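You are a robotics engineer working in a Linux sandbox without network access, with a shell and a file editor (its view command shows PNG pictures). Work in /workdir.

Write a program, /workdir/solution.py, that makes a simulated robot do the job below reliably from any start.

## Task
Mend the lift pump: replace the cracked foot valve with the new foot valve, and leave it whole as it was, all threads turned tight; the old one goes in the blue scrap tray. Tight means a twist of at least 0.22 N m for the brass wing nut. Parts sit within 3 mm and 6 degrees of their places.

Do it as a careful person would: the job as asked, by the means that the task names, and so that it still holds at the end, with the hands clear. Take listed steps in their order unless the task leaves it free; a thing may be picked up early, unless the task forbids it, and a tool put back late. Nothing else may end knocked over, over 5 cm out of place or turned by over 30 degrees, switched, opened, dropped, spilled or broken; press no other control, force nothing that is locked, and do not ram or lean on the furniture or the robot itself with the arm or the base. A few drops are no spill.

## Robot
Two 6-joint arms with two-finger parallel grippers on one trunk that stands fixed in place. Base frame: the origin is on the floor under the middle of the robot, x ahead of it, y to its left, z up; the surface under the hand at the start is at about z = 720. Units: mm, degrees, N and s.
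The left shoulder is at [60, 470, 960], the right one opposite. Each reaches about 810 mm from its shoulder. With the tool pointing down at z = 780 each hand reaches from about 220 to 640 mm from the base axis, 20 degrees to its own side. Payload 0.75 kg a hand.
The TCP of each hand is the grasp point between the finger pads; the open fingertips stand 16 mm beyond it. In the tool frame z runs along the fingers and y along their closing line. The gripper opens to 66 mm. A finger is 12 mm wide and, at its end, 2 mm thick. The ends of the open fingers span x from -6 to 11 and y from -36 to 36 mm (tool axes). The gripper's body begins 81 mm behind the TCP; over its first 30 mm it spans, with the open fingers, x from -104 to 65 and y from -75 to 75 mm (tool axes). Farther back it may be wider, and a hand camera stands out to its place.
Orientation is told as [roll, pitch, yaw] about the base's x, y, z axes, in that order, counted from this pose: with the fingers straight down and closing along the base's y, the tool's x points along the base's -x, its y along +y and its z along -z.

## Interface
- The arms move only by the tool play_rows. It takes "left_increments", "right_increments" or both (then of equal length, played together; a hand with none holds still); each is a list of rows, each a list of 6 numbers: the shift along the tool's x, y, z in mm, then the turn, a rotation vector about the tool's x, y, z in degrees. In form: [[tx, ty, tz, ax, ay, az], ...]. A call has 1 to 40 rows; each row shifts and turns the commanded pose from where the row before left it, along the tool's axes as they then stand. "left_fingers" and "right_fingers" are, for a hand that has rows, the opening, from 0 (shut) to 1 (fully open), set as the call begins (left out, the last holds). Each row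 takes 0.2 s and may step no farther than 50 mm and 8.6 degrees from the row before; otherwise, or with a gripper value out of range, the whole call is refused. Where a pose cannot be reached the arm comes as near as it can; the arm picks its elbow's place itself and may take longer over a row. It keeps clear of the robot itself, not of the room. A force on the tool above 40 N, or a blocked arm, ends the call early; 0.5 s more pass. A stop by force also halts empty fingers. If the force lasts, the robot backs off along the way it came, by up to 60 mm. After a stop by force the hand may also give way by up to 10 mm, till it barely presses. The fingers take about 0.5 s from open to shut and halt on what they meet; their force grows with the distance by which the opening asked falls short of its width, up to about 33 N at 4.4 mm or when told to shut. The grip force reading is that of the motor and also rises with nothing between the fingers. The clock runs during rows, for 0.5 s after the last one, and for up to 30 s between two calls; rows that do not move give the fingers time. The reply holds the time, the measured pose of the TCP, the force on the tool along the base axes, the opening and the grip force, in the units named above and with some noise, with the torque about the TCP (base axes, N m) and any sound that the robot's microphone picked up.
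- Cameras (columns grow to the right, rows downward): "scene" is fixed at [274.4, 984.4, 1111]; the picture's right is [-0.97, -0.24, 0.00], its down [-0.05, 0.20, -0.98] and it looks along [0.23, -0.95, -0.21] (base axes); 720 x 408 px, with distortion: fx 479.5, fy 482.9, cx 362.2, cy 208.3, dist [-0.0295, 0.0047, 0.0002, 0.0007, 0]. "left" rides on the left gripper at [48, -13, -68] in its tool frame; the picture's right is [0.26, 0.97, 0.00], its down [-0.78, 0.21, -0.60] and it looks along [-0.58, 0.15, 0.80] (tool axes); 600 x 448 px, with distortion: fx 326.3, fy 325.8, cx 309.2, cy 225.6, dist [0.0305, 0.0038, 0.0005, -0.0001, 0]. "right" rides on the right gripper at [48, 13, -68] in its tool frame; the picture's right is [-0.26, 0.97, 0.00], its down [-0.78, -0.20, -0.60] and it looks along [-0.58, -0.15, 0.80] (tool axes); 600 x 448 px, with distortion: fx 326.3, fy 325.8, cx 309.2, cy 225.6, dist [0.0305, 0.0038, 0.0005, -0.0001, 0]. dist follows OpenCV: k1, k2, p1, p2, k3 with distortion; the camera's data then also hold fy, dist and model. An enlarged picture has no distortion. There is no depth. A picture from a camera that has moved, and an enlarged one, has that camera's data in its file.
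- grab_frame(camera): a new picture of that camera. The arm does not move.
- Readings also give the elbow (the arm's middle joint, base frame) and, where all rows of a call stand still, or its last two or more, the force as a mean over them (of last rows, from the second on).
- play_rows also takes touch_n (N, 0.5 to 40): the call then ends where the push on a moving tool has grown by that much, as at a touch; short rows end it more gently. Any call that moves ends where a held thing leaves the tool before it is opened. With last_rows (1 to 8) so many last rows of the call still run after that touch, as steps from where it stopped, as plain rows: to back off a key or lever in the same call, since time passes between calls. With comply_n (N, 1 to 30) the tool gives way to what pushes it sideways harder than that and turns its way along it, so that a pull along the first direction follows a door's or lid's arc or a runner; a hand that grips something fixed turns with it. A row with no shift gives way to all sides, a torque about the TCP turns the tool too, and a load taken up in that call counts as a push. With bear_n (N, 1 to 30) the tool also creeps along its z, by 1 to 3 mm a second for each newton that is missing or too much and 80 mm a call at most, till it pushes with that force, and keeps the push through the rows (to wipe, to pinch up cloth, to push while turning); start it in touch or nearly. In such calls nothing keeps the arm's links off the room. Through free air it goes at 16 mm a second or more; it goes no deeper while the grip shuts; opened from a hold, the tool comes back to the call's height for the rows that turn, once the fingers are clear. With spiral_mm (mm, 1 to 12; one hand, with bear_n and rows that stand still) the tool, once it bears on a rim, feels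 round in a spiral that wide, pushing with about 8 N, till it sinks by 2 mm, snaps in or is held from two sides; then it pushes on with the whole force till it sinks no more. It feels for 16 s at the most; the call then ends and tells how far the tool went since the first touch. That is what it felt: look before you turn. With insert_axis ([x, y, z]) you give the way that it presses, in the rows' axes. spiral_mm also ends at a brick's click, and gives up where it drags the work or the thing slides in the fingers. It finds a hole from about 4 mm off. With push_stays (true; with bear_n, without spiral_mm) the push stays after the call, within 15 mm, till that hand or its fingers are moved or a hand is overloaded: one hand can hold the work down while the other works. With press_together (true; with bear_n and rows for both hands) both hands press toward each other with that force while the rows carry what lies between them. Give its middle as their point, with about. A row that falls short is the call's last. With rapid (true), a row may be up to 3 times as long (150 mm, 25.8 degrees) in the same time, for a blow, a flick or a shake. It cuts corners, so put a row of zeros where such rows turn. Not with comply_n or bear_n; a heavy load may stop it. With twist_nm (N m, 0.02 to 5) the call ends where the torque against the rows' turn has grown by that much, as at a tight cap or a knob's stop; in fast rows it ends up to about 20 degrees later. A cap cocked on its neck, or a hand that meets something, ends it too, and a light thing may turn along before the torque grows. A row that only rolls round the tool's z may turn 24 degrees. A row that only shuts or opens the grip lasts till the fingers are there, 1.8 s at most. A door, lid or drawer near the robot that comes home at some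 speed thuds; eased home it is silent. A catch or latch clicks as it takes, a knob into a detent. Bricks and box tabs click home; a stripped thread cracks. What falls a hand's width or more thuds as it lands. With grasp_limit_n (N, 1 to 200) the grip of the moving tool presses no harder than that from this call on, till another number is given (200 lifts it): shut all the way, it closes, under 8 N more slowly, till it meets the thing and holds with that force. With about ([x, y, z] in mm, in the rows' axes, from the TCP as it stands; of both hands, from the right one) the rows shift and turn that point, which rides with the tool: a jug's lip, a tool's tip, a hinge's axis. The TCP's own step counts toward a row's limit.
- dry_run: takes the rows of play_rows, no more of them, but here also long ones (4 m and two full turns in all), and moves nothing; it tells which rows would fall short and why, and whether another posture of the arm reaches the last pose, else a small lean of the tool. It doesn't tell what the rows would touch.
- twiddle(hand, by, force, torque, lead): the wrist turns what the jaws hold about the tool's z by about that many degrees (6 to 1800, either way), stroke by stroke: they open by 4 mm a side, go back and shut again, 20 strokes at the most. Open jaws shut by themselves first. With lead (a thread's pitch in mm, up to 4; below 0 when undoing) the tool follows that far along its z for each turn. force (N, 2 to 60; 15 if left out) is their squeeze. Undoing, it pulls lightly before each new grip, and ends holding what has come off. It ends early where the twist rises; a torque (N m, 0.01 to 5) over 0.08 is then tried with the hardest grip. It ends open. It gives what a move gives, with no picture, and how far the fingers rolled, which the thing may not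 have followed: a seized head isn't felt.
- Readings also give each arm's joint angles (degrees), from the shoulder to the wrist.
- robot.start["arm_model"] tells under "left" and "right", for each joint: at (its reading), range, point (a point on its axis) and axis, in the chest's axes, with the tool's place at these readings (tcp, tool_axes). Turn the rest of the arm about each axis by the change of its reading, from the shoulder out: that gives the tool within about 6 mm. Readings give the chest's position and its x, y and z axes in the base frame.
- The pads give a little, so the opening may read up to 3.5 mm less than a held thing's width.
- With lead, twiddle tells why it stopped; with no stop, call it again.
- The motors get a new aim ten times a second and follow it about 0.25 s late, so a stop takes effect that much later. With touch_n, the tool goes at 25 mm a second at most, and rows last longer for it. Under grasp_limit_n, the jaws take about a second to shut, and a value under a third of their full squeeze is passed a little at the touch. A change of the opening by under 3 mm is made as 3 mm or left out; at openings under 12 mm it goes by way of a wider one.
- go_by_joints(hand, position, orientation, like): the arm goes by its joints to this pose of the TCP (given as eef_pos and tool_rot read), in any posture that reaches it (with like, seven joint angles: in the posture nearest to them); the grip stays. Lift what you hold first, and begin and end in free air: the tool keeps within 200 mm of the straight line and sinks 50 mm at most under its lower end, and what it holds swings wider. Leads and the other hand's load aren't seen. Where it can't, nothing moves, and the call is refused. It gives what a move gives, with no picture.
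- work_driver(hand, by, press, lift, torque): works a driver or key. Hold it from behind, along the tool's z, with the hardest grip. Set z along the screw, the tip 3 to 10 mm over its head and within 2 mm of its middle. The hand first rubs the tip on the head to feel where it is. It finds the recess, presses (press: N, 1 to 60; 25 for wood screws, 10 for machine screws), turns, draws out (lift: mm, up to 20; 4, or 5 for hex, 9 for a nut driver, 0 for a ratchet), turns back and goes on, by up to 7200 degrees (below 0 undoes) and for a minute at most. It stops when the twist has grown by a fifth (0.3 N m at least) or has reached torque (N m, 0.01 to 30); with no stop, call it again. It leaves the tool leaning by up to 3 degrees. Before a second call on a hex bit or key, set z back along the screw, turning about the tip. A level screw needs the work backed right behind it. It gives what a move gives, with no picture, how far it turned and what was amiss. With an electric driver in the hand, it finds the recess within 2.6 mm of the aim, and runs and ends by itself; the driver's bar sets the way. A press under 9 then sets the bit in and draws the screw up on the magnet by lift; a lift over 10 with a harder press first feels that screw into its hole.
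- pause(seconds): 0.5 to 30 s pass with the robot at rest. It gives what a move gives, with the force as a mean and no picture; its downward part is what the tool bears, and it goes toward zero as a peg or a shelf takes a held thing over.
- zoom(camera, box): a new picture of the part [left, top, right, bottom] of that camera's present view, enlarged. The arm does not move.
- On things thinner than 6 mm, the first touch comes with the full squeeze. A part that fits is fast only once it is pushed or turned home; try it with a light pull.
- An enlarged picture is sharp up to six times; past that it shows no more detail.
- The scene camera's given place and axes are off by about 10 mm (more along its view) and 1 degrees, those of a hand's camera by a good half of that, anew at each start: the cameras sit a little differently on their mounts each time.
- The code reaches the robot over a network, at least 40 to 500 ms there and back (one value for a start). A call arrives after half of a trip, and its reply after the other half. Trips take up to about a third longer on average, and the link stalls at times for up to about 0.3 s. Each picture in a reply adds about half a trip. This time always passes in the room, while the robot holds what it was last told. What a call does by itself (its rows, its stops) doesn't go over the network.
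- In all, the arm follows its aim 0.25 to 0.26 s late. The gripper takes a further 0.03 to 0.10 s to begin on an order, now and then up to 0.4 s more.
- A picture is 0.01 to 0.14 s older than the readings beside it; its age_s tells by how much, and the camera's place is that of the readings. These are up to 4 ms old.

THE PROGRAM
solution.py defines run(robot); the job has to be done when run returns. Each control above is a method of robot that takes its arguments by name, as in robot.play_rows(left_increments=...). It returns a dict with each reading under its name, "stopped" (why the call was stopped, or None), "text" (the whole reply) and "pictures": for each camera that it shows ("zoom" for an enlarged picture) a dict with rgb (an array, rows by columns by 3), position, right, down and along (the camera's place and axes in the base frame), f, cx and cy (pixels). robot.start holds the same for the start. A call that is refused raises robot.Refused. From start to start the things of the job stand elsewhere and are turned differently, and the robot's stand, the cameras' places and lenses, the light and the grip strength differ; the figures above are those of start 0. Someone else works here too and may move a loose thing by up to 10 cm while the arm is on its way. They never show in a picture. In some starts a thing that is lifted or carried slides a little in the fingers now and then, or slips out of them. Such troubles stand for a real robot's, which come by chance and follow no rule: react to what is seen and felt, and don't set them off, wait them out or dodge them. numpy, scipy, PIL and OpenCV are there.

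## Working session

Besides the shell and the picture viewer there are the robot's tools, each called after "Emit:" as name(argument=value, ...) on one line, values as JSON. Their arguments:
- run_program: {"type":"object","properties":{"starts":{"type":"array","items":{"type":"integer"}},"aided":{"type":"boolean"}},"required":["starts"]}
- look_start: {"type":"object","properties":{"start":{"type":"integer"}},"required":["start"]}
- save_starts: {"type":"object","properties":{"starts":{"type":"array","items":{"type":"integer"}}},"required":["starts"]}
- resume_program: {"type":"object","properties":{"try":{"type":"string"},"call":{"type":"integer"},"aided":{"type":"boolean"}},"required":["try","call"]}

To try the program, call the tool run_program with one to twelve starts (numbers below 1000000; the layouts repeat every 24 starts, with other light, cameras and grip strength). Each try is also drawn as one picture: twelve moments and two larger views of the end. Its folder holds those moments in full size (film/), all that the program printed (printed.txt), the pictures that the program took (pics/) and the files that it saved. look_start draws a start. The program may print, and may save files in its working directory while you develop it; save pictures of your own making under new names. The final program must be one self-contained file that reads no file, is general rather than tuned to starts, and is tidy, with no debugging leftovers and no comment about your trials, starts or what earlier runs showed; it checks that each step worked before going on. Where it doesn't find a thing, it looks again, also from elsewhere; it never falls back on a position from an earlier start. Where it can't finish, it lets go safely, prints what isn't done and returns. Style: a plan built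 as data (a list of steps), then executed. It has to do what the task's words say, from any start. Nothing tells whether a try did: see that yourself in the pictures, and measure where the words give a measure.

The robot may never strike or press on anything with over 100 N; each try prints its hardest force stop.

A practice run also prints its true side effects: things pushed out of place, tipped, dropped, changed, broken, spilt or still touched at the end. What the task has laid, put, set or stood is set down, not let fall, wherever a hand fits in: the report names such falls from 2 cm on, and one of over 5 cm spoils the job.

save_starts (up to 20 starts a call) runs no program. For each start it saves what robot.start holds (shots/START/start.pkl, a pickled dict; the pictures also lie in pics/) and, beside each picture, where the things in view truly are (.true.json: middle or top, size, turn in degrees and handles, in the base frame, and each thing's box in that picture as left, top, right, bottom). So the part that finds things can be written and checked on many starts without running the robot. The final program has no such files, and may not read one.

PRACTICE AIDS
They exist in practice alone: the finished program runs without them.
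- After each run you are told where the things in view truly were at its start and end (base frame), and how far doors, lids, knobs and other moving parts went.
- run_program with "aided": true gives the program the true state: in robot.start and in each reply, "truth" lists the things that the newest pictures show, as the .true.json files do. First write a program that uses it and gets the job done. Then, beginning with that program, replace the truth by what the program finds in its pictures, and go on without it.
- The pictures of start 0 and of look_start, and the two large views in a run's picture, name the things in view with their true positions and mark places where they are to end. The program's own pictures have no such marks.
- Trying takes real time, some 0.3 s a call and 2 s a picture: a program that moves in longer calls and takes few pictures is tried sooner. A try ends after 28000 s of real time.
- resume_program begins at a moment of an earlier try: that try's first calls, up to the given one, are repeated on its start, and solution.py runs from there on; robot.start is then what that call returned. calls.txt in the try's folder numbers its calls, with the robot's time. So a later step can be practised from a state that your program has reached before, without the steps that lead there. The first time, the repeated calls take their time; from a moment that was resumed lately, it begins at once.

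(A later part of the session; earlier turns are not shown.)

```bash
cd /workdir && cat src/c_view.py src/d_find.py
```

```text
# ---------------------------------------------------------------- pictures

def paint_maps(image):
    """How much each pixel looks like each paint, after taking out the colour cast."""
    log, light = np.log(image + 6), image.mean(2)
    rg, gb = log[..., 0] - log[..., 1], log[..., 1] - log[..., 2]
    pale = (light > np.percentile(light, 60)) & (np.abs(rg) < 0.35) & (np.abs(gb) < 0.35)
    if pale.sum() > 200:
        rg, gb = rg - np.median(rg[pale]), gb - np.median(gb[pale])
    light = light / np.percentile(light, 85)
    grey = ramp(np.hypot(rg, gb), 0.3, 0.16)
    maps = np.zeros((10, *light.shape), np.float32)
    maps[GREEN] = ramp(rg, -0.12, -0.35) * ramp(gb, -0.12, 0.02)
    maps[BLUE] = ramp(gb, -0.15, -0.4) * ramp(rg, -0.05, -0.25)
    maps[RED] = ramp(rg - gb, 0.3, 0.6) * ramp(rg, 0.25, 0.6)
    maps[BRASS] = ramp(gb, 0.2, 0.5) * ramp(gb - rg, 0.1, 0.35) * ramp(rg, -0.1, 0.05)
    maps[WOOD] = ramp(rg, 0.12, 0.35) * ramp(rg - gb, 0.6, 0.35) * ramp(rg - gb, -0.3, -0.1)
    maps[LEATHER] = ramp(rg, 0.12, 0.3) * ramp(gb, 0.12, 0.35)
    maps[DARK] = grey * ramp(light, 0.55, 0.4)
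    maps[PAPER] = grey * ramp(light, 0.4, 0.6)
    maps[STEEL] = grey
    return maps


class View:
    """A picture without distortion, its paint maps and the camera pose that came with it."""

    def __init__(self, picture):
        self.focal = np.array([picture["f"], picture.get("fy", picture["f"])], float)
        self.centre = np.array([picture["cx"], picture["cy"]], float)
        self.rgb = np.ascontiguousarray(picture["rgb"])
        self.size = np.array(self.rgb.shape[1::-1])
        if picture.get("dist") is not None:
            K = np.vstack([np.c_[np.diag(self.focal), self.centre], [0, 0, 1]])
            grid = cv2.initUndistortRectifyMap(K, np.array(picture["dist"], float), None, K,
                                               self.rgb.shape[1::-1], cv2.CV_32FC1)
            self.rgb = cv2.remap(self.rgb, *grid, cv2.INTER_CUBIC, borderMode=cv2.BORDER_REPLICATE)
        axes = np.array([picture["right"], picture["down"], picture["along"]], float).T
        self.given = pose(picture["position"], Rot.from_matrix(axes).as_rotvec(degrees=True))
        self.image = cv2.GaussianBlur(self.rgb.astype(np.float32), (0, 0), 0.6)
        self.maps = paint_maps(self.image)

    def project(self, points):
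        return points[..., :2] / np.maximum(points[..., 2:], 1) * self.focal + self.centre

    def rays(self, pixels):
        rays = np.c_[(pixels - self.centre) / self.focal, np.ones(len(pixels))]
        return rays / norm(rays)[:, None]

    def inside(self, pixels, margin=5):
        return np.all((pixels > margin) & (pixels < self.size - 1 - margin), -1)


def sample(image, pixels):
    pixels = pixels.astype(np.float32)
    return cv2.remap(image, pixels[..., 0], pixels[..., 1], cv2.INTER_LINEAR, borderMode=cv2.BORDER_REPLICATE)


class Outline:
    """Points along the lines where the first `traced` bodies should show a change of paint."""

    def __init__(self, view, bodies, traced, spacing=4.0):
        found = [np.zeros((0, 7))]
        for i, (hulls, T) in enumerate(bodies[:traced]):
            eye = inv(T)[:3, 3]
            for h in hulls:
                if not h.traced:
                    continue
                a, b = h.points[h.outline(eye).T]
                length = norm(view.project(apply(T, a)) - view.project(apply(T, b))).clip(1e-6, 1500) / spacing
                run = np.r_[0, np.cumsum(length)]
                at = np.arange(0.5, run[-1])
                k = np.searchsorted(run, at) - 1
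                along = (b - a)[k]
                found.append(np.c_[a[k] + along * ((at - run[k]) / length[k])[:, None],
                                   along / norm(along)[:, None], np.full(len(k), i)])
        found = np.vstack(found)
        self.points, self.who = found[:, :3], found[:, 6].astype(int)
        seen = self.placed(bodies)
        pixels = view.project(seen)
        across = (view.project(self.placed(bodies, 0.1 * found[:, 3:6])) - pixels)[:, ::-1] * [1, -1]
        across /= norm(across)[:, None] + 1e-9
        k = np.nonzero((seen[:, 2] > 15) & view.inside(pixels))[0]
        probes = np.vstack([pixels[k] + d * across[k] for d in (0, -0.4, 0.4, -2, 2)])
        depth, paint, _ = (a.reshape(5, -1) for a in cast(bodies, view.rays(probes)))
        far = norm(seen[k])
        clear = ((depth[0] > far - 0.6) & (depth[1:3].min(0) < far + 4)
                 & (paint[1] != paint[2]) & (paint[1] == paint[3]) & (paint[2] == paint[4]))
        k = k[clear]
        self.points, self.who, self.pixels, self.across = self.points[k], self.who[k], pixels[k], across[k]
        self.before, self.after = paint[1][clear], paint[2][clear]
        self.view, self.targets, self.matched = view, self.pixels, np.zeros(len(k), bool)

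    def placed(self, bodies, offset=0.0):
        T = np.array([T for _, T in bodies])[self.who]
        return np.einsum("nij,nj->ni", T[:, :3, :3], self.points + offset) + T[:, :3, 3]

    def match(self, reach):
        """Seeks, across each line, the place where the picture shows the expected change."""
        t = np.arange(-reach - 3, reach + 3.01, 0.5)
        path = self.pixels[:, None] + t[None, :, None] * self.across[:, None]
        likeness = np.zeros(path.shape[:2], np.float32)
        for paint in set(self.before) | set(self.after):
            sign = (self.before == paint) * 1.0 - (self.after == paint)
            likeness += sign[:, None] * sample(self.view.maps[paint], path) * (0.3 if paint == STEEL else 1.0)
        n = len(t) - 12
        change = sum(likeness[:, 6 - j:6 - j + n] - likeness[:, 6 + j:6 + j + n] for j in range(2, 7)) / 5
        colour = sample(self.view.image, path)
        step = norm(colour[:, 7:7 + n] - colour[:, 5:5 + n])
        peak = np.zeros(step.shape, bool)
        peak[:, 1:-1] = (step[:, 1:-1] >= step[:, :-2]) & (step[:, 1:-1] > step[:, 2:])
        merit = peak * change.clip(0, 1) * np.sqrt(step) * np.exp(-0.5 * (t[6:-6] / reach) ** 2)
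        i, j = np.arange(len(step)), merit.argmax(1).clip(1, n - 2)
        left, top, right = step[i, j - 1], step[i, j], step[i, j + 1]
        offset = t[6 + j] + 0.25 * np.clip((left - right) / np.minimum(left - 2 * top + right, -1e-3), -1, 1)
        self.targets = self.pixels + offset[:, None] * self.across
        self.matched = peak[i, j] & (change[i, j] > 0.25) & (top > 4)

    def misses(self, bodies):
        return np.sum((self.view.project(self.placed(bodies)) - self.targets) * self.across, 1)


class Fit:
    """Moves bodies till their outlines lie on the picture's.

    place(x) gives the bodies for the unknowns x, which are scaled so that each is 0 +- 1 beforehand.
    """

    def __init__(self, view, place, traced, x, reaches):
        self.x, self.cov = np.array(x, float), np.eye(len(x))
        for reach in reaches:
            self.outline = line = Outline(view, place(self.x), traced, 4.0 if reach < 10 else 6.0)
            if len(line.who) < 8:
                break
            line.match(reach)
            miss = line.misses(place(self.x))
            J = np.array([line.misses(place(self.x + d)) - miss for d in np.eye(len(x)) * 1e-3]).T * 1e3
            move = np.zeros(len(x))
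            for scale in reach * np.array([0.6, 0.45, 0.35, 0.25]):
                weight = line.matched / (1 + ((miss + J @ move) / scale) ** 2) / max(1.5, scale) ** 2
                self.cov = np.linalg.inv(J.T @ (J * weight[:, None]) + np.eye(len(x)))
                move = -self.cov @ (J.T @ (weight * miss) + self.x)
            self.x = self.x + move
        self.bodies = place(self.x)
        self.hits = line.matched & (np.abs(line.misses(self.bodies)) < 1.3)

    def count(self, body=None):
        """How many of a body's points were looked for, and how many were found."""
        own = np.ones(len(self.hits), bool) if body is None else self.outline.who == body
        return int(own.sum()), int(self.hits[own].sum())

    def share(self, body=None):
        sought, found = self.count(body)
        return found / (sought + 5)


# ---------------------------------------------------------------- finding things in a picture

def dots(r, z, paint, weight, n=8):
    return [(*point, paint, weight / n) for point in ring(r, z, n=n)]


# Where, about a thing's axis, its paints should (+) and should not (-) show, however it is turned.
MARKS = {
    "pump": [*(d for z in (50, 80, 110, 140) for d in dots(12, z, GREEN, 0.25, 4)), *dots(6, 197, RED, 0.6, 4),
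             *dots(56, 20, WOOD, 0.7, 12), *dots(130, 90, GREEN, -0.7), *dots(130, 0, WOOD, -0.4)],
    "barrel": [*dots(20, 112, GREEN, 0.6), *dots(10, 50, GREEN, 0.4), *dots(90, 112, GREEN, -1)],
    "valve": [*dots(4, 20, BRASS, 0.5), *dots(20, 4, LEATHER, 0.7), *dots(38, 4, LEATHER, -1, 12)],
    "nut": [*dots(6, 9, BRASS, 1), *dots(22, 4, LEATHER, -0.6, 12), *dots(34, 9, BRASS, -1, 12)],
    "knob": [*dots(8, 22, RED, 1), *dots(38, 22, RED, -1, 12)],
    "tray": [*dots(20, 15, BLUE, 0.4), *dots(42, 15, BLUE, 0.6), *dots(100, 15, BLUE, -1, 12)],
}


def spots(view, camera, marks, middle, reach, step, most=3):
    """The places on the table, best first, where the picture's colours suit the marks."""
    run = np.arange(-reach, reach + 1, step)
    x, y = np.meshgrid(middle[0] + run, middle[1] + run)
    seen = apply(inv(camera), np.stack([x, y, 0 * x], -1))
    score = np.zeros(x.shape, np.float32)
    for *offset, paint, weight in marks:
        pixels = view.project(seen + np.array(offset) @ camera[:3, :3]).clip(-9, 2000)
        score += weight * sample(view.maps[paint], pixels) * view.inside(pixels, 0)
    score = cv2.GaussianBlur(score, (0, 0), 1.0)
    peaks = np.argwhere((score >= cv2.dilate(score, np.ones((9, 9)))) & (score > 0.2))
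    return [(x[i, j], y[i, j]) for i, j in sorted(peaks, key=lambda p: -score[p[0], p[1]])[:most]]


def narrowing(view, distance, error):
    """How far, round by round, to seek edges that are at first off by about this many mm."""
    first = float(np.clip(error * view.focal[0] / distance, 4, 40))
    return [*np.geomspace(first, 2.5, 2 + int(np.log(first / 2.5) / 0.4)), 2]


WHOLE_PUMP = ["base", "barrel", "head", "knob"]


def find_pump(view, camera, doubt, middle, reach, yaws):
    """The best fit of the whole pump to a picture whose camera is off by about `doubt`, or None."""
    best, spread = None, np.r_[doubt, 15, 15, 15]
    for x0, y0 in spots(view, camera, MARKS["pump"], middle, reach, 6):
        reaches = narrowing(view, norm(camera[:3, 3] - (x0, y0, 80)), 24)
        for yaw in yaws:
            def pump(x, start=upright(x0, y0, 0, yaw)):
                return start @ upright(*(x * spread)[6:8], 0, x[8] * spread[8])

            def place(x):
                T = inv(camera @ nudge(x[:6] * spread[:6])) @ pump(x)
                return [(SHAPES[name], T @ SEATS[name]) for name in WHOLE_PUMP]

            fit = Fit(view, place, len(WHOLE_PUMP), np.zeros(9), reaches)
            fit.pump = pump(fit.x)
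            if fit.count()[1] > 50 and (best is None or fit.share() > best.share()):
                best = fit
        if best and best.share() > 0.6:
            break
    return best if best and best.share() > 0.45 else None
```

```bash
cd /workdir && cat src/e_arm.py old_work.py
```

```text
# ---------------------------------------------------------------- the arm

class Trouble(Exception):
    """A step did not work."""


class Chain:
    """The arm's six joints as the robot describes them."""
    USED = [0, 1, 3, 4, 5, 6]

    def __init__(self, start, hand):
        model, chest = start["arm_model"][hand], np.array(start["chest position"], float)
        self.zero = np.array(model["at"])[self.USED]
        self.points = np.array(model["point"])[self.USED] + chest
        self.axes = np.array(model["axis"])[self.USED]
        self.axes /= norm(self.axes)[:, None]
        self.tool = pose(model["tcp"] + chest, Rot.from_matrix(np.array(model["tool_axes"]).T).as_rotvec(degrees=True))

    def forward(self, q):
        """The tool's pose and how it moves with each joint, per degree."""
        T, points, axes = np.eye(4), [], []
        turns = Rot.from_rotvec(self.axes * (q - self.zero)[:, None], degrees=True).as_matrix()
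        for point, axis, R in zip(self.points, self.axes, turns):
            points.append(apply(T, point))
            axes.append(T[:3, :3] @ axis)
            joint = np.eye(4)
            joint[:3, :3], joint[:3, 3] = R, point - R @ point
            T = T @ joint
        T = T @ self.tool
        return T, np.vstack([np.radians(np.cross(axes, T[:3, 3] - points)).T, np.transpose(axes)])

    def inverse(self, goal, q):
        for _ in range(20):
            T, J = self.forward(q)
            step = np.linalg.solve(J.T @ J + 1e-4 * np.eye(6), J.T @ gap(T, goal))
            q = q + step / max(1.0, np.abs(step).max() / 20)
            if np.abs(step).max() < 1e-3:
                break
        return q


def gap(T, goal):
    return np.r_[goal[:3, 3] - T[:3, 3], turn_of(goal @ inv(T))]


class Calibration:
    """A Kalman filter for where the hand and its camera truly are, given the joint readings."""
    STAND, ZEROS, SAG, MOUNT, LOCAL = slice(0, 6), slice(6, 11), slice(11, 14), slice(14, 20), slice(20, 26)
    LOCAL_SPREAD = np.array([0.6, 0.6, 0.6, 0.2, 0.2, 0.2])

    def __init__(self, chain, pump, mount, mount_cov):
        self.chain, self.stand0, self.mount0 = chain, inv(pump), mount
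        self.x = np.zeros(26)
        self.cov = np.diag(np.r_[25, 25, 4, 0.3, 0.3, 6, 1, 1.5, 2.5, 2.5, 2.5, 0.4, 0.4, 0.4,
                                 np.zeros(6), self.LOCAL_SPREAD] ** 2)
        self.cov[self.MOUNT, self.MOUNT] = mount_cov
        self.last_q = None

    def tool(self, q, x=None):
        x = self.x if x is None else x
        lever = self.chain.forward(q)[1][2, [1, 2, 4]] / 8
        bent = q + np.r_[0, x[self.ZEROS]]
        bent[[1, 2, 4]] += x[self.SAG] * lever
        return nudge(x[self.STAND]) @ self.stand0 @ self.chain.forward(bent)[0] @ nudge(x[self.LOCAL])

    def mount(self, x=None):
        return self.mount0 @ nudge((self.x if x is None else x)[self.MOUNT])

    def camera(self, q, x=None):
        return self.tool(q, x) @ self.mount(x)

    def joints(self, goal, q):
        """The readings at which the tool will truly be at the goal."""
        for _ in range(3):
            q = self.chain.inverse(self.chain.forward(q)[0] @ inv(self.tool(q)) @ goal, q)
        return q

    def expect(self, q):
        """The camera's pose at these readings, and a root of its covariance."""
        kept = 0.0 if self.last_q is None else np.exp(-0.05 - np.abs(q - self.last_q).max() / 25)
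        fade = np.r_[np.ones(20), np.full(6, kept)]
        self.x, self.cov, self.last_q = self.x * fade, self.cov * np.outer(fade, fade), q
        self.cov[self.LOCAL, self.LOCAL] += np.diag(self.LOCAL_SPREAD ** 2) * (1 - kept ** 2)
        camera = self.camera(q)
        self.slopes = np.array([six(inv(camera) @ self.camera(q, self.x + d)) for d in np.eye(26) * 1e-3]).T * 1e3
        self.root = np.linalg.cholesky(self.slopes @ self.cov @ self.slopes.T)
        return camera, self.root

    def learn(self, x, cov):
        """Takes in what a picture said of the pose last expected, in units of that root."""
        gain = self.cov @ np.linalg.solve(self.root, self.slopes).T
        self.x = self.x + gain @ x
        self.cov = self.cov - gain @ (np.eye(6) - cov) @ gain.T


class Arm:
    """Moves one arm to true poses. Its joints stick within a band, so each is led by that much."""
    BAND = np.array([0.33, 0.72, 0.5, 0.12, 0.2, 0.3])
    DROOP = np.array([0.0, -0.75, 0.4, 0.0, -0.45, 0.0])

    def __init__(self, robot, hand):
        self.robot, self.hand = robot, hand
        self.chain = Chain(robot.start, hand)
        self.calibration = None
        self.read(robot.start)
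        self.aim, self.droop = self.q.copy(), self.DROOP.copy()
        self.given_mount = inv(self.chain.forward(self.q)[0]) @ View(robot.start["pictures"][hand]).given

    def read(self, reply):
        self.reply = reply
        T = np.eye(4)
        T[:3, :3] = Rot.from_euler("xyz", self.reading("tool_rot"), degrees=True).as_matrix()
        T = shifted(T @ DOWN, self.reading("eef_pos"))
        q = self.reading("joint angles")[Chain.USED]
        there, J = self.chain.forward(q)
        weight = np.array([0.5, 0.5, 0.5, 0.7, 0.7, 0.7])
        self.q = q + np.linalg.lstsq(np.vstack([J * weight[:, None], np.eye(6)]),
                                     np.r_[gap(there, T) * weight, np.zeros(6)], rcond=None)[0]

    def reading(self, name):
        return np.array(self.reply[f"{self.hand}_{name}"], float)

    @property
    def opening(self):
        return float(self.reading("grip_width"))

    @property
    def tool(self):
        return self.calibration.tool(self.q)

    def picture(self):
        """A new view of the hand's camera, and the joint readings that go with it."""
        view = View(self.robot.grab_frame(camera=self.hand)["pictures"][self.hand])
        return view, self.chain.inverse(view.given @ inv(self.given_mount), self.q)

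    def play(self, aims, opening=None, **options):
        """Plays rows through these joint aims. Gives why it stopped, if it did."""
        if opening is not None:
            options[f"{self.hand}_fingers"] = float(np.clip(opening / FULL_OPENING, 0, 1))
        rows, last, steps = [], self.aim, []
        for aim in aims:
            whole = six(inv(self.chain.forward(last)[0]) @ self.chain.forward(aim)[0])
            most = 23.0 if np.abs(aim - last)[:5].max() < 1e-9 else 8.0
            n = max(1, int(np.ceil(max(norm(whole[:3]) / 45, norm(whole[3:]) / most))))
            steps += list(np.linspace(last, aim, n + 1)[1:])
            last = aim
        poses = [self.chain.forward(q)[0] for q in [self.aim] + steps]
        rows = [np.round(six(inv(a) @ b), 5).tolist() for a, b in zip(poses, poses[1:])]
        for first in range(0, len(rows), 40):
            self.read(self.robot.play_rows(**{f"{self.hand}_increments": rows[first:first + 40]}, **options))
            self.aim = steps[min(first + 40, len(steps)) - 1]
            if self.reply["stopped"]:
                self.aim = self.q.copy()
                return self.reply["stopped"]
        return None

    def path(self, goals, speed):
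        """Joint readings along straight lines through the goals, a row apart, easing in and out."""
        q, T, path = self.q, self.tool, []
        for goal in goals:
            way = gap(T, goal)
            roll = self.roll_for(goal) - q[5]
            spin = wrap(yaw_of(goal) - yaw_of(T))
            spin += 360 * np.round((roll * self.spin_sign - spin) / 360)
            tilt = turn_of(upright(0, 0, 0, -spin) @ goal @ inv(T))
            n = int(np.ceil(max(norm(way[:3]) / (speed * 0.2), abs(spin) / 7, norm(tilt) / 3, 1e-3) * 1.25))
            t = np.arange(1, n + 1) / n
            for s in t - 0.4 * np.sin(2 * np.pi * t) / (2 * np.pi):
                between = upright(0, 0, 0, spin * s) @ pose(turn=tilt * s) @ T
                between[:3, 3] = T[:3, 3] + way[:3] * s
                q = self.calibration.joints(between, q)
                path.append(q)
            T = goal

    @property
    def spin_sign(self):
        """+1 if the last joint's reading grows as the tool turns left, seen from above."""
        return np.sign(self.chain.forward(self.q)[1][5, 5])

    def roll_for(self, goal):
        """The last joint's reading at a goal, within its range."""
        turned_back = upright(0, 0, 0, yaw_of(self.tool) - yaw_of(goal)) @ goal
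        turned_back[:3, 3] = goal[:3, 3]
        q = self.calibration.joints(turned_back, self.q)
        return wrap(q[5] + self.spin_sign * (yaw_of(goal) - yaw_of(self.tool)))

    def lead(self, path):
        """Aims for a path, each joint led by its band in the way it goes, and the ways in which they end."""
        aims, way, anchor = [], np.zeros(6), self.q.copy()
        for k, q in enumerate(path):
            ahead = path[min(k + 1, len(path) - 1)] - anchor
            way = np.where(np.abs(ahead) > 0.04, np.sign(ahead), way)
            anchor = np.where(np.abs(ahead) > 0.04, q, anchor)
            aims.append(q + self.droop + way * self.BAND)
        return aims, way

    def move(self, *goals, speed=120.0, opening=None, free=True, **options):
        """Goes through the goals. In free air it learns how far the joints hang back."""
        aims, way = self.lead(self.path(goals, speed))
        stopped = self.play(aims + [aims[-1]], opening, **options)
        if free and stopped:
            raise Trouble(f"the arm was stopped: {stopped}")
        if free:
            self.droop += np.abs(way) * 0.75 * (self.aim - self.q - self.droop - way * self.BAND)
        return stopped

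    def settle(self, goal, within=0.4, height=1.0, tries=8):
        """Creeps up to a goal in free air till the readings agree with it."""
        for _ in range(tries):
            off = gap(self.tool, goal)
            if norm(off[:2]) < within and abs(off[2]) < height and norm(off[3:]) < 0.5:
                return True
            self.move(goal, speed=60)
        return False

    def grip(self, opening):
        self.play([self.aim] * 3, opening)
        return self.opening


# ---------------------------------------------------------------- knowing where things are

FIXED = np.zeros(6)
SEATED = np.array([0.7, 0.7, 0.3, 0.3, 0.3, 2.0])
ON_TABLE = np.array([10.0, 10.0, 0.0, 0.0, 0.0, 10.0])
IN_HAND = np.array([2.0, 1.0, 2.0, 2.0, 4.0, 4.0])
NEAR, WIDE = (10, 6, 4, 2.5, 2), (36, 24, 16, 10, 6, 4, 2.5, 2)


def find_mount(views, nominal):
    """Where the camera sits on the hand, from the fingers' outline at several openings."""
    mount, root = nominal, np.diag([5, 5, 9, 0.45, 0.45, 0.45])
    starts = [np.array([x, 0, z, 0, 0, 0]) for x in (0, -1.3, 1.3) for z in (0, -1.2, 1.2)]
    for view, opening in views:
        def place(x):
            return finger_bodies(mount @ nudge(root @ x), opening)
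        fit = max((Fit(view, place, 2, x, WIDE) for x in starts), key=lambda f: f.count()[1])
        if fit.share() > 0.6:
            mount, root, starts = mount @ nudge(root @ fit.x), root @ np.linalg.cholesky(fit.cov), starts[:1]
    return mount, root @ root.T


def hand_at(x, y, tip_z, yaw):
    """The tool's pose with the fingers straight down and their tips at this height."""
    return upright(x, y, tip_z + TIP[2], yaw) @ DOWN


class Bench:
    """The arm, and where each part is thought to be: in the world, or in the hand."""

    def __init__(self, robot, hand, pump):
        self.arm = arm = Arm(robot, hand)
        views = [(View(robot.start["pictures"][hand]), arm.opening)]
        arm.grip(24)
        views.append((arm.picture()[0], arm.opening))
        arm.grip(FULL_OPENING)
        arm.calibration = Calibration(arm.chain, pump, *find_mount(views, arm.given_mount))
        self.places = {name: seat.copy() for name, seat in SEATS.items() if name != "new valve"}
        self.places["base"] = np.eye(4)
        self.held, self.hold = None, None

    def place_of(self, name):
        return self.arm.tool @ self.hold if name == self.held else self.places[name]

    def look(self, loose, reaches=NEAR, shot=None, keep=True):
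        """Fits the base and the named parts, each free by its six spreads, to a picture."""
        view, q = shot or self.arm.picture()
        calibration = self.arm.calibration
        camera, root = calibration.expect(q)
        mount = calibration.mount()
        loose = {**loose, "base": FIXED}
        names = list(loose) + [n for n in self.places if n not in loose and n != self.held]
        names += [self.held] if self.held and self.held not in loose else []
        spreads = np.array(list(loose.values()), float)
        fingers = finger_bodies(mount, self.arm.opening)

        def parts(x):
            moves = np.zeros(spreads.shape)
            moves[spreads > 0] = x[6:] * spreads[spreads > 0]
            out = [self.hold if n == self.held else self.places[n] for n in names]
            return [T @ nudge(m) for T, m in zip(out, moves)] + out[len(moves):]

        def place(x):
            from_world = inv(camera @ nudge(root @ x[:6]))
            return [(SHAPES[n], (inv(mount) if n == self.held else from_world) @ T)
                    for n, T in zip(names, parts(x))] + fingers

        fit = Fit(view, place, len(loose), np.zeros(6 + np.count_nonzero(spreads)), reaches)
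        fit.names = names
        if keep:
            calibration.learn(fit.x[:6], fit.cov[:6, :6])
            for name, T in zip(loose, parts(fit.x)):
                if name == self.held:
                    self.hold = T
                else:
                    self.places[name] = T
        return fit
```

```bash
cd /workdir && cat dev.py e1.py dims.py t7.py t8.py
```

```text
# development helpers: logging proxy, overlays
import pickle, os, sys, time
OUT=open('log.txt','w') if os.getcwd()!='/workdir' else sys.stdout
def log(*a):
    print(*[np.round(x,2) if isinstance(x,(np.ndarray,float,np.floating)) else x for x in a],file=OUT,flush=True)
np.set_printoptions(suppress=True,linewidth=200,precision=2)
class Proxy:
    def __init__(s,robot): s.r=robot; s.start=robot.start; s.Refused=robot.Refused; s.n=0; s.truth={}; s.calls=[]; s.see(robot.start)
    def see(s,r):
        for t in r.get('truth') or []:
            if 'centre' in t: s.truth.setdefault(t['name'],[]).append(t)
    def __getattr__(s,name):
        def f(**k):
            r=getattr(s.r,name)(**k); s.n+=1; s.truth={} if r.get('truth') else s.truth; s.see(r)
            s.calls.append((name,k,{a:b for a,b in r.items() if a!='pictures'}))
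            extra=[l for l in r['text'].split('\n') if not l.startswith(('left_','right_','chest','clock','left joints','right joints','taken'))]
            if extra and name!='zoom': log(f'   [{s.n}] {name}:',' | '.join(extra))
            return r
        return f
def draw(fit,s=1):
    l=fit.outline; im=cv2.resize(l.view.rgb[...,::-1],None,fx=s,fy=s,interpolation=cv2.INTER_CUBIC)
    for u,ok in zip(l.view.project(l.placed(fit.bodies)),fit.hits):
        cv2.circle(im,tuple(np.round(((u+.5)*s-.5)*16).astype(int)),12,(255,255,0) if ok else (255,0,255),-1,cv2.LINE_AA,4)
    return im
def wire(view,bodies,s=2,im=None):
    if im is None: im=cv2.resize(view.rgb[...,::-1],None,fx=s,fy=s,interpolation=cv2.INTER_CUBIC)
    for hulls,T in bodies:
        o=inv(T)[:3,3]
        for h in hulls:
            a,b=h.points[h.outline(o).T]
            if not len(a) or h.paint==DARK: continue
            P=np.vstack([p+(q-p)*np.linspace(0,1,2+int(np.linalg.norm(q-p)*1.0))[:,None] for p,q in zip(a,b)])
            C=apply(T,P);d=np.linalg.norm(C,axis=1);k=cast(bodies,C/d[:,None])[0]>d-0.7
            for u in view.project(C[k&(C[:,2]>10)]):
                if abs(u).max()<3000: cv2.circle(im,tuple(np.round(((u+.5)*s-.5)*16).astype(int)),8,(255,255,0),-1,cv2.LINE_AA,4)
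    return im
def szoom(robot,P,half,name,cam=None):
    c=cam or robot.start['pictures']['scene'];d=np.array(P)-c['position'];z=d@c['along'];u=c['cx']+c['f']*(d@c['right'])/z;v=c['cy']+c['f']*(d@c['down'])/z;h=half*c['f']/z
    r=robot.zoom(camera='scene',box=[int(max(0,u-h*1.76)),int(max(0,v-h)),int(min(720,u+h*1.76)),int(min(408,v+h))])
    cv2.imwrite(f'z{robot.n:04d}_{name}.png',r['pictures']['zoom']['rgb'][...,::-1]);return r
def st(b,tag):
    a=b.arm;T=a.tool
    log(f'[{a.robot.n}]',tag,'tool',T[:3,3]-[0,0,16],'yaw',yaw_of(T),'tilt',T[:2,2]*57.3,'lag',a.aim-a.q,'F',a.reading('ft_force'),'Tz',a.reading('wrist_torque')[2],'w',a.opening,a.reading('grasp_force'))
def lk(b,loose,reaches=NEAR,tag='',shot=None):
    shot=shot or b.arm.picture();x0=b.arm.calibration.camera(shot[1])
    rec=dict(places=dict(b.places),held=b.held,hold=b.hold,opening=b.arm.opening,q=shot[1],rgb=shot[0].rgb,focal=shot[0].focal,centre=shot[0].centre,tag=tag)
    f=b.look(loose,reaches,shot)
    rec.update(camera=b.arm.calibration.camera(shot[1]),mount=b.arm.calibration.mount(),after=dict(b.places),hold_after=b.hold)
    pickle.dump(rec,open(f'rec{b.arm.robot.n:04d}.pkl','wb'))
    log(f'[{b.arm.robot.n}] look',tag,'cam corr',six(inv(x0)@b.arm.calibration.camera(shot[1])),{n:f.count(i) for i,n in enumerate(f.names[:len(loose)+1])})
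    for n in loose: log('       ',n,six(b.place_of(n)),*(['hold',six(DOWN@b.hold)] if n==b.held else []))
    cv2.imwrite(f'f{b.arm.robot.n:04d}_{tag}.png',draw(f))
    return f
def tr(robot,pump,only=('pump','valve','wing')):
    for n,ts in robot.truth.items():
        if any(w in n for w in only):
            for t in ts: log('     truth',n,apply(inv(pump),t['centre']),t['yaw'],'tilt',t['tilt'],np.array(t['foot_top_z'])-720,t['size'])
def _plain(o):
    if isinstance(o,Proxy): return ('@robot',)
    if type(o).__name__ in ('Bench','Arm','Chain','Calibration','Job'): return ('@obj',type(o).__name__,{k:_plain(v) for k,v in o.__dict__.items()})
    if isinstance(o,dict): return {k:_plain(v) for k,v in o.items() if k!='pictures'}
    if type(o).__name__ in ('View','Fit'): return None
    return o
def _live(o,robot):
    if isinstance(o,tuple) and len(o) and isinstance(o[0],str) and o[0]=='@robot': return robot
    if isinstance(o,tuple) and len(o) and isinstance(o[0],str) and o[0]=='@obj':
        x=object.__new__(globals()[o[1]]);x.__dict__.update({k:_live(v,robot) for k,v in o[2].items()});return x
    if isinstance(o,dict): return {k:_live(v,robot) for k,v in o.items()}
    return o
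def ckpt(b,name):
    r=b.arm.robot
    pickle.dump((_plain(b),r.n,r.start['pictures']['scene']),open(f'ck_{name}.pkl','wb'));log('CKPT',name,r.n)
def restore(robot,path):
    d,n,scene=pickle.load(open(path,'rb'));robot=Proxy(robot);robot.n=n
    robot.start=dict(robot.start);robot.start['pictures']={**(robot.start.get('pictures') or {}),'scene':scene}
    return robot,_live(d,robot)
def nutlook(b,tag):
    shot=b.arm.picture();T=b.places['left nut'];best=None
    for yaw in range(0,180,30):
        b.places['left nut']=T@upright(0,0,0,yaw);f=b.look({'left nut':[.3,.3,1,.3,.3,15]},(10,6,3),shot,keep=False)
        if best is None or f.share(0)>best[0]: best=(f.share(0),yaw)
    b.places['left nut']=T@upright(0,0,0,best[1])
    return lk(b,{'left nut':[.3,.3,1,.3,.3,15],'head':SEATED},(14,10,6,4,2.5,2),tag=tag,shot=shot)
# fits model dimensions to recorded views
import pickle,glob,sys,copy
import numpy as np, cv2
exec(''.join(open(f).read() for f in sorted(glob.glob('/workdir/src/[a-c]_*.py'))));exec(open('/workdir/dev.py').read())
def view_of(r):
    return View(dict(rgb=r['rgb'],f=r['focal'][0],fy=r['focal'][1],cx=r['centre'][0],cy=r['centre'][1],position=[0,0,0],right=[1,0,0],down=[0,1,0],along=[0,0,1]))
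class Rec:
    def __init__(s,path,loose,over={},cam=(.5,.5,.5,.2,.2,.2)):
        s.r=r=pickle.load(open(path,'rb'));s.path=path;s.view=view_of(r);s.places=dict(r['after']);s.cam=np.array(cam)
        h=r['held']
        if h:
            for k,v in (r['hold_after'].items() if isinstance(r['hold_after'],dict) else [(h,r['hold_after'])]): s.places[k]=r['camera']@inv(r['mount'])@v
        for k,v in over.items():
            if v is None: s.places.pop(k,None)
            else: s.places[k]=v
        s.loose={'base':np.zeros(6),**{k:np.array(v,float) for k,v in loose.items()}};s.names=list(s.loose)+[n for n in s.places if n not in s.loose]
        s.x=np.zeros(6+6*len(s.loose));s.fing=finger_bodies(r['mount'],r['opening'])
    def bodies(s,shapes,x=None):
        x=s.x if x is None else x;W=inv(s.r['camera']@nudge(x[:6]*s.cam));sp=list(s.loose.values())
        return [(shapes[n],W@s.places[n]@(nudge(x[6+6*i:12+6*i]*sp[i]) if i<len(sp) else np.eye(4))) for i,n in enumerate(s.names)]+s.fing
def anchors(line,bodies):
    out=[None]*len(line.who)
    for i in set(line.who):
        k=np.nonzero(line.who==i)[0];P=line.points[k];best=np.full(len(k),9.)
        for j,h in enumerate(bodies[i][0]):
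            if not h.traced: continue
            e=h.edges[:,:2];a,b=h.points[e[:,0]],h.points[e[:,1]];d=b-a
            t=(np.einsum('nej,ej->ne',P[:,None]-a,d)/(d*d).sum(1)).clip(0,1);dist=norm(a+t[...,None]*d-P[:,None]);m=dist.argmin(1)
            for n in range(len(k)):
                if dist[n,m[n]]<best[n]: best[n]=dist[n,m[n]];out[k[n]]=(j,e[m[n],0],e[m[n],1],t[n,m[n]])
    return out
def fit(recs,keys,reaches=(6,4,3,3,2,2,2),prior=2.0,dims=None):
    d0=dict(dims or DIMS);d=dict(d0)
    for reach in reaches:
        sh=make_shapes(d);shk=[make_shapes({**d,k:d[k]+.02}) for k in keys]
        A=np.eye(len(keys))/prior**2;g=np.array([d[k]-d0[k] for k in keys])/prior**2;per=[];tot=[0,0]
        for r in recs:
            B=r.bodies(sh);line=Outline(r.view,B,len(r.loose),2.0)
            if len(line.who)<8: continue
            line.match(reach);miss=line.misses(B);an=anchors(line,B)
            Jx=np.array([line.misses(r.bodies(sh,r.x+e))-miss for e in np.eye(len(r.x))*1e-3]).T*1e3
            P0=line.points;Jd=[]
            for s2 in shk:
                line.points=np.array([s2[r.names[i]][j].points[a]*(1-t)+s2[r.names[i]][j].points[b]*t for i,(j,a,b,t) in zip(line.who,an)])
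                Jd.append((line.misses(B)-miss)/.02)
            line.points=P0;Jd=np.array(Jd).T.reshape(len(miss),len(keys))
            w=line.matched/(1+(miss/(reach*.4))**2)/2.
            Hxx=Jx.T@(Jx*w[:,None])+np.eye(len(r.x));Hxd=Jx.T@(Jd*w[:,None]);gx=Jx.T@(w*miss)+r.x;Hi=np.linalg.inv(Hxx)
            A+=Jd.T@(Jd*w[:,None])-Hxd.T@Hi@Hxd;g+=Jd.T@(w*miss)-Hxd.T@Hi@gx;per.append((r,Hi,Hxd,gx))
            r.line,r.hits=line,line.matched&(abs(miss)<1.3);tot[0]+=len(miss);tot[1]+=r.hits.sum()
        step=-np.linalg.solve(A,g)
        for k,v in zip(keys,step): d[k]+=v
        for r,Hi,Hxd,gx in per: r.x=r.x-Hi@(gx+Hxd@step)
    print(tot,', '.join(f'{k}={d[k]:.2f}({s:.2f})' for k,s in zip(keys,np.sqrt(np.diag(np.linalg.inv(A))))))
    return d
def show(recs,d,name,part=None,half=70,s=3,cols=4,mode='wire'):
    sh=make_shapes(d);ims=[]
    for r in recs:
        B=r.bodies(sh)
        im=wire(r.view,B,s) if mode=='wire' else draw(type('f',(),dict(outline=r.line,bodies=B,hits=r.hits)),s)
        if part:
            u=r.view.project(apply(B[r.names.index(part)][1],[0,0,12]))
            im=cv2.getRectSubPix(im,(2*half*s,2*half*s),(float(u[0]*s),float(u[1]*s)))
        cv2.putText(im,r.path[-22:],(3,12),0,.4,(0,255,255));ims.append(im)
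    while len(ims)%cols: ims.append(ims[0]*0)
    cv2.imwrite(name,np.vstack([np.hstack(ims[i:i+cols]) for i in range(0,len(ims),cols)]))
from dims import *
S=[.7,.7,.3,.3,.3,2];N=[.3,.3,.3,.3,.3,2]
recs=[Rec(f'runs/{p}.pkl',{'left nut':N,'right nut':N,'head':S}) for p in ['009_start0/rec0009','009_start0/rec0011','009_start0/rec0013','009_start0/rec0027','011_start0/rec0044','011_start0/rec0046','011_start0/rec0049']]
for i,(n,yaw) in enumerate([(63,63),(72,-112),(88,-115),(105,-132),(122,-149),(138,-170)]):
    k={63:0,72:1,88:3,105:5,122:7,138:9}[n]
    recs.append(Rec(f'runs/012_start0/rec{n:04d}.pkl',{'left nut':N,'right nut':N,'head':S},{'left nut':upright(0,52,152.5+.61*k,yaw+90)}))
d=dict(DIMS,w1=13,w2=19,w3=22,wz3=16,w4=18,wz4=8)
d=fit(recs,['nr','nz','nh','wt','w1','w2','w3','wz3','w4','wz4','hr','er','gr','gz','gh','web0','web1'],dims=d)
show(recs[1:],d,'v/d1.png','left nut',half=75,s=3)
import pickle,glob,json,time,sys
exec(''.join(open(f).read() for f in sorted(glob.glob('/workdir/src/[a-d]_*.py'))));exec(open('/workdir/dev.py').read())
def truth(s):
    T={}
    for f in sorted(glob.glob(f'shots/{s}/pics/*.true.json')):
        d=json.load(open(f));d=d if isinstance(d,list) else d.get('things',d)
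        for t in d:
            if 'centre' in t: T.setdefault(t['name'],t)
    return T
if __name__=='__main__':
  for s in range(int(sys.argv[1]),int(sys.argv[2])):
    st=pickle.load(open(f'shots/{s}/start.pkl','rb'));h=truth(s)['pump head'];out=[]
    for cam,doubt in (('scene',[10,10,12,1,1,1]),('right' if s%24==7 else 'left',[10,10,10,3,3,3])):
        t=time.time();v=View(st['pictures'][cam]);f=find_pump(v,shifted(v.given,(0,0,-720)),doubt,(500,0),550,range(0,360,45))
        out+=[cam,np.r_[f.pump[:2,3]-h['centre'][:2],wrap(yaw_of(f.pump)-h['yaw']-90)] if f else None,f.count() if f else None,round(f.share(),2) if f else None,round(time.time()-t,1)]
    log(s,*out)
```

```bash
cd /workdir && ls start0/pics runs runs/014_start0 runs/014* | head -100; cat shots/0/pics/000_scene.true.json | head -150; cat x5.py x6.py
```

```text
runs:
002_start1
004_start7
005_start0
006_start0
007_start0
007_start2
008_start0
009_start0
010_start0
011_start0
012_start0
013_start0
014_start0

runs/014_start0:
calls.txt
f0251_nut.png
film
film.png
log.txt
pics
printed.txt
rec0251.pkl
solution.py
z0302_nut.png

runs/014_start0:
calls.txt
f0251_nut.png
film
film.png
log.txt
pics
printed.txt
rec0251.pkl
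solution.py
z0302_nut.png

start0/pics:
000_left.json
000_left.png
000_right.json
000_right.png
000_scene.json
000_scene.png
{"time_s": 0.0, "things": [{"name": "new foot valve", "centre": [396.0, 290.0, 732.0], "size": [54.0, 54.0, 23.0], "yaw": -60.0, "tilt": 0, "foot_top_z": [720.0, 743.0], "box": [375, 344, 409, 370]}, {"name": "pump barrel", "centre": [532.0, 280.0, 810.0], "size": [56.0, 103.0, 100.0], "yaw": -90.0, "tilt": 0, "foot_top_z": [760.0, 860.0], "box": [279, 267, 342, 327]}, {"name": "pump plunger", "centre": [555.0, 280.0, 844.0], "size": [45.0, 45.0, 131.0], "yaw": -90.0, "tilt": 0, "foot_top_z": [779.0, 910.0], "box": [293, 247, 299, 253]}, {"name": "pump head", "centre": [555.0, 280.0, 872.0], "size": [130.0, 58.0, 24.0], "yaw": -90.0, "tilt": 0, "foot_top_z": [860.0, 884.0], "box": [274, 248, 315, 279]}, {"name": "brass wing nut", "centre": [555.0, 332.0, 884.0], "size": [44.0, 19.0, 25.0], "yaw": -90.0, "tilt": 0, "foot_top_z": [872.0, 897.0], "box": [275, 249, 289, 271]}, {"name": "brass wing nut", "centre": [555.0, 228.0, 884.0], "size": [44.0, 19.0, 25.0], "yaw": -90.0, "tilt": 0, "foot_top_z": [872.0, 897.0], "box": [302, 233, 312, 251]}, {"name": "red pump knob", "centre": [555.0, 280.0, 913.0], "size": [36.0, 36.0, 37.0], "yaw": -90.0, "tilt": 0, "foot_top_z": [894.0, 931.0], "box": [284, 221, 307, 248]}, {"name": "brass bush", "centre": [375.0, -546.0, 731.0], "size": [32.0, 32.0, 23.0], "yaw": -90.0, "tilt": 0, "foot_top_z": [720.0, 743.0], "box": [440, 223, 450, 233]}, {"name": "brass bush", "centre": [445.0, -540.0, 731.0], "size": [32.0, 32.0, 23.0], "yaw": -90.0, "tilt": 0, "foot_top_z": [720.0, 743.0], "box": [418, 222, 428, 232]}, {"name": "pale roller", "centre": [570.0, -547.0, 793.0], "size": [48.0, 48.0, 132.0], "yaw": -90.0, "tilt":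 0, "foot_top_z": [727.0, 859.0], "box": [378, 186, 393, 222]}, {"name": "brass bush", "centre": [375.0, -614.0, 731.0], "size": [32.0, 32.0, 23.0], "yaw": -90.0, "tilt": 0, "foot_top_z": [720.0, 743.0], "box": [442, 219, 451, 224]}, {"name": "brass bush", "centre": [445.0, -608.0, 731.0], "size": [32.0, 32.0, 23.0], "yaw": -90.0, "tilt": 0, "foot_top_z": [720.0, 743.0], "box": [420, 218, 430, 226]}, {"name": "pale roller", "centre": [570.0, -625.0, 793.0], "size": [48.0, 48.0, 132.0], "yaw": -90.0, "tilt": 0, "foot_top_z": [727.0, 859.0], "box": [388, 182, 397, 216]}, {"name": "brass bush", "centre": [445.0, -676.0, 731.0], "size": [32.0, 32.0, 23.0], "yaw": -90.0, "tilt": 0, "foot_top_z": [720.0, 743.0], "box": [423, 214, 432, 219]}, {"name": "brass bush", "centre": [375.0, -682.0, 731.0], "size": [32.0, 32.0, 23.0], "yaw": -90.0, "tilt": 0, "foot_top_z": [720.0, 743.0], "box": [443, 215, 453, 220]}, {"name": "roller holder", "centre": [570.0, -625.0, 734.0], "size": [230.0, 70.0, 28.0], "yaw": -90.0, "tilt": 0, "foot_top_z": [720.0, 748.0], "box": [372, 208, 404, 232]}]}def nutlook(b,tag):
    shot=b.arm.picture();T=b.places['left nut'];best=None
    for yaw in range(0,180,30):
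        b.places['left nut']=T@upright(0,0,0,yaw);f=b.look({'left nut':[.3,.3,1,.3,.3,15]},(10,6,3),shot,keep=False)
        if best is None or f.share(0)>best[0]: best=(f.share(0),yaw)
    b.places['left nut']=T@upright(0,0,0,best[1])
    return lk(b,{'left nut':[.3,.3,1,.3,.3,15],'head':SEATED},(14,10,6,4,2.5,2),tag=tag,shot=shot)
def run(robot):
    robot,b=restore(robot,'/workdir/runs/012_start0/ck_s11.pkl');a=b.arm;pump=upright(555,280,720);t0=time.time()
    R=np.eye(6)[5]*a.spin_sign
    nutlook(b,'nut');tr(robot,pump,['wing'])
    a.grip(0);b.hold=inv(a.tool)@b.places['left nut'];b.held='left nut'
    a.play([a.aim+R*180]);st(b,'turned')
    T=a.tool
    a.move(shifted(T,(0,0,40)),speed=40,free=False);st(b,'lifted')
    lk(b,{'left nut':IN_HAND,'head':SEATED},tag='held');tr(robot,pump,['wing'])
    a.move(hand_at(0,52,195,90));lk(b,{'left nut':IN_HAND,'head':SEATED},tag='held');tr(robot,pump,['wing'])
    def goal(z): 
        n=b.place_of('left nut');return upright(0,52,z,yaw_of(n))@inv(b.hold)
    g=goal(166);a.move(g,speed=40);a.settle(g,0.6,1.5);st(b,'over');lk(b,{'left nut':IN_HAND,'head':SEATED},tag='held');tr(robot,pump,['wing'])
    szoom(robot,apply(pump,(0,52,165)),40,'over');ckpt(b,'over')
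    a.move(goal(154),speed=15,free=False);st(b,'pressed');log(six(b.place_of('left nut')));szoom(robot,apply(pump,(0,52,165)),40,'on');tr(robot,pump,['wing'])
    for i in range(16):
        a0=a.aim.copy();s=a.play([a0-R*k for k in np.arange(1,19)*10],twist_nm=0.3);st(b,f'turned {s}')
        if i<2:
            szoom(robot,apply(pump,(0,52,165)),40,'on');tr(robot,pump,['wing'])
            z1=a.tool[2,3];base=a.aim.copy()
            up=a.calibration.joints(shifted(a.tool,(0,0,6)),a.q)-a.q
            a.play([a.q+a.droop+up+np.sign(up)*a.BAND*[0,1,1,0,1,0]]*2);st(b,'pull');rise=a.tool[2,3]-z1
            if rise>4: log('FREE',i);break
        if b.held: b.places['left nut']=upright(0,52,b.place_of('left nut')[2,3],yaw_of(b.place_of('left nut')));b.held=None
        else: b.places['left nut']=b.places['left nut']@upright(0,0,-.6,-180)
        if s: break
        a.play([a.q+a.droop]*2);a.grip(47)
        a.play([a.aim+R*180]);st(b,'back')
        if i%3==0: nutlook(b,'nut');tr(robot,pump,['wing'])
        n=b.places['left nut'];g=hand_at(0,52,n[2,3]+5,90+wrap(yaw_of(n),180))
        o=gap(a.tool,g)
        if norm(o[:2])>1.5 or abs(o[2])>2.5 or abs(o[5])>10: a.move(g,speed=40);st(b,'centred')
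        ckpt(b,f't{i}')
        a.grip(0);st(b,'grip')
    szoom(robot,apply(pump,(0,52,165)),40,'nut');tr(robot,pump,['wing'])
    log('real',time.time()-t0)
def run(robot):
    robot,b=restore(robot,'/workdir/runs/013_start0/ck_t11.pkl');a=b.arm;pump=upright(555,280,720);t0=time.time()
    R=np.eye(6)[5]*a.spin_sign
    nutlook(b,'nut');tr(robot,pump,['wing'])
    a.grip(0);a0=a.aim.copy()
    for k in list(range(3,33,3))+list(range(32,60,1))+list(range(60,120,3)):
        s=a.play([a0-R*k]*4);st(b,f'{k} {s}')
        if k%3==0 and k<60 or k%12==0:
            b.look({'left nut':[.3,.3,.3,.3,.3,5],'head':SEATED},(14,10,6,4,2.5,2));log('      nut',six(b.places['left nut']),[t['yaw'] for t in robot.truth['brass wing nut']])
        if s or 'heard' in a.reply['text'] or abs(a.reading('wrist_torque')[2])>2.5: break
    szoom(robot,apply(pump,(0,52,165)),40,'nut');tr(robot,pump,['wing'])
```

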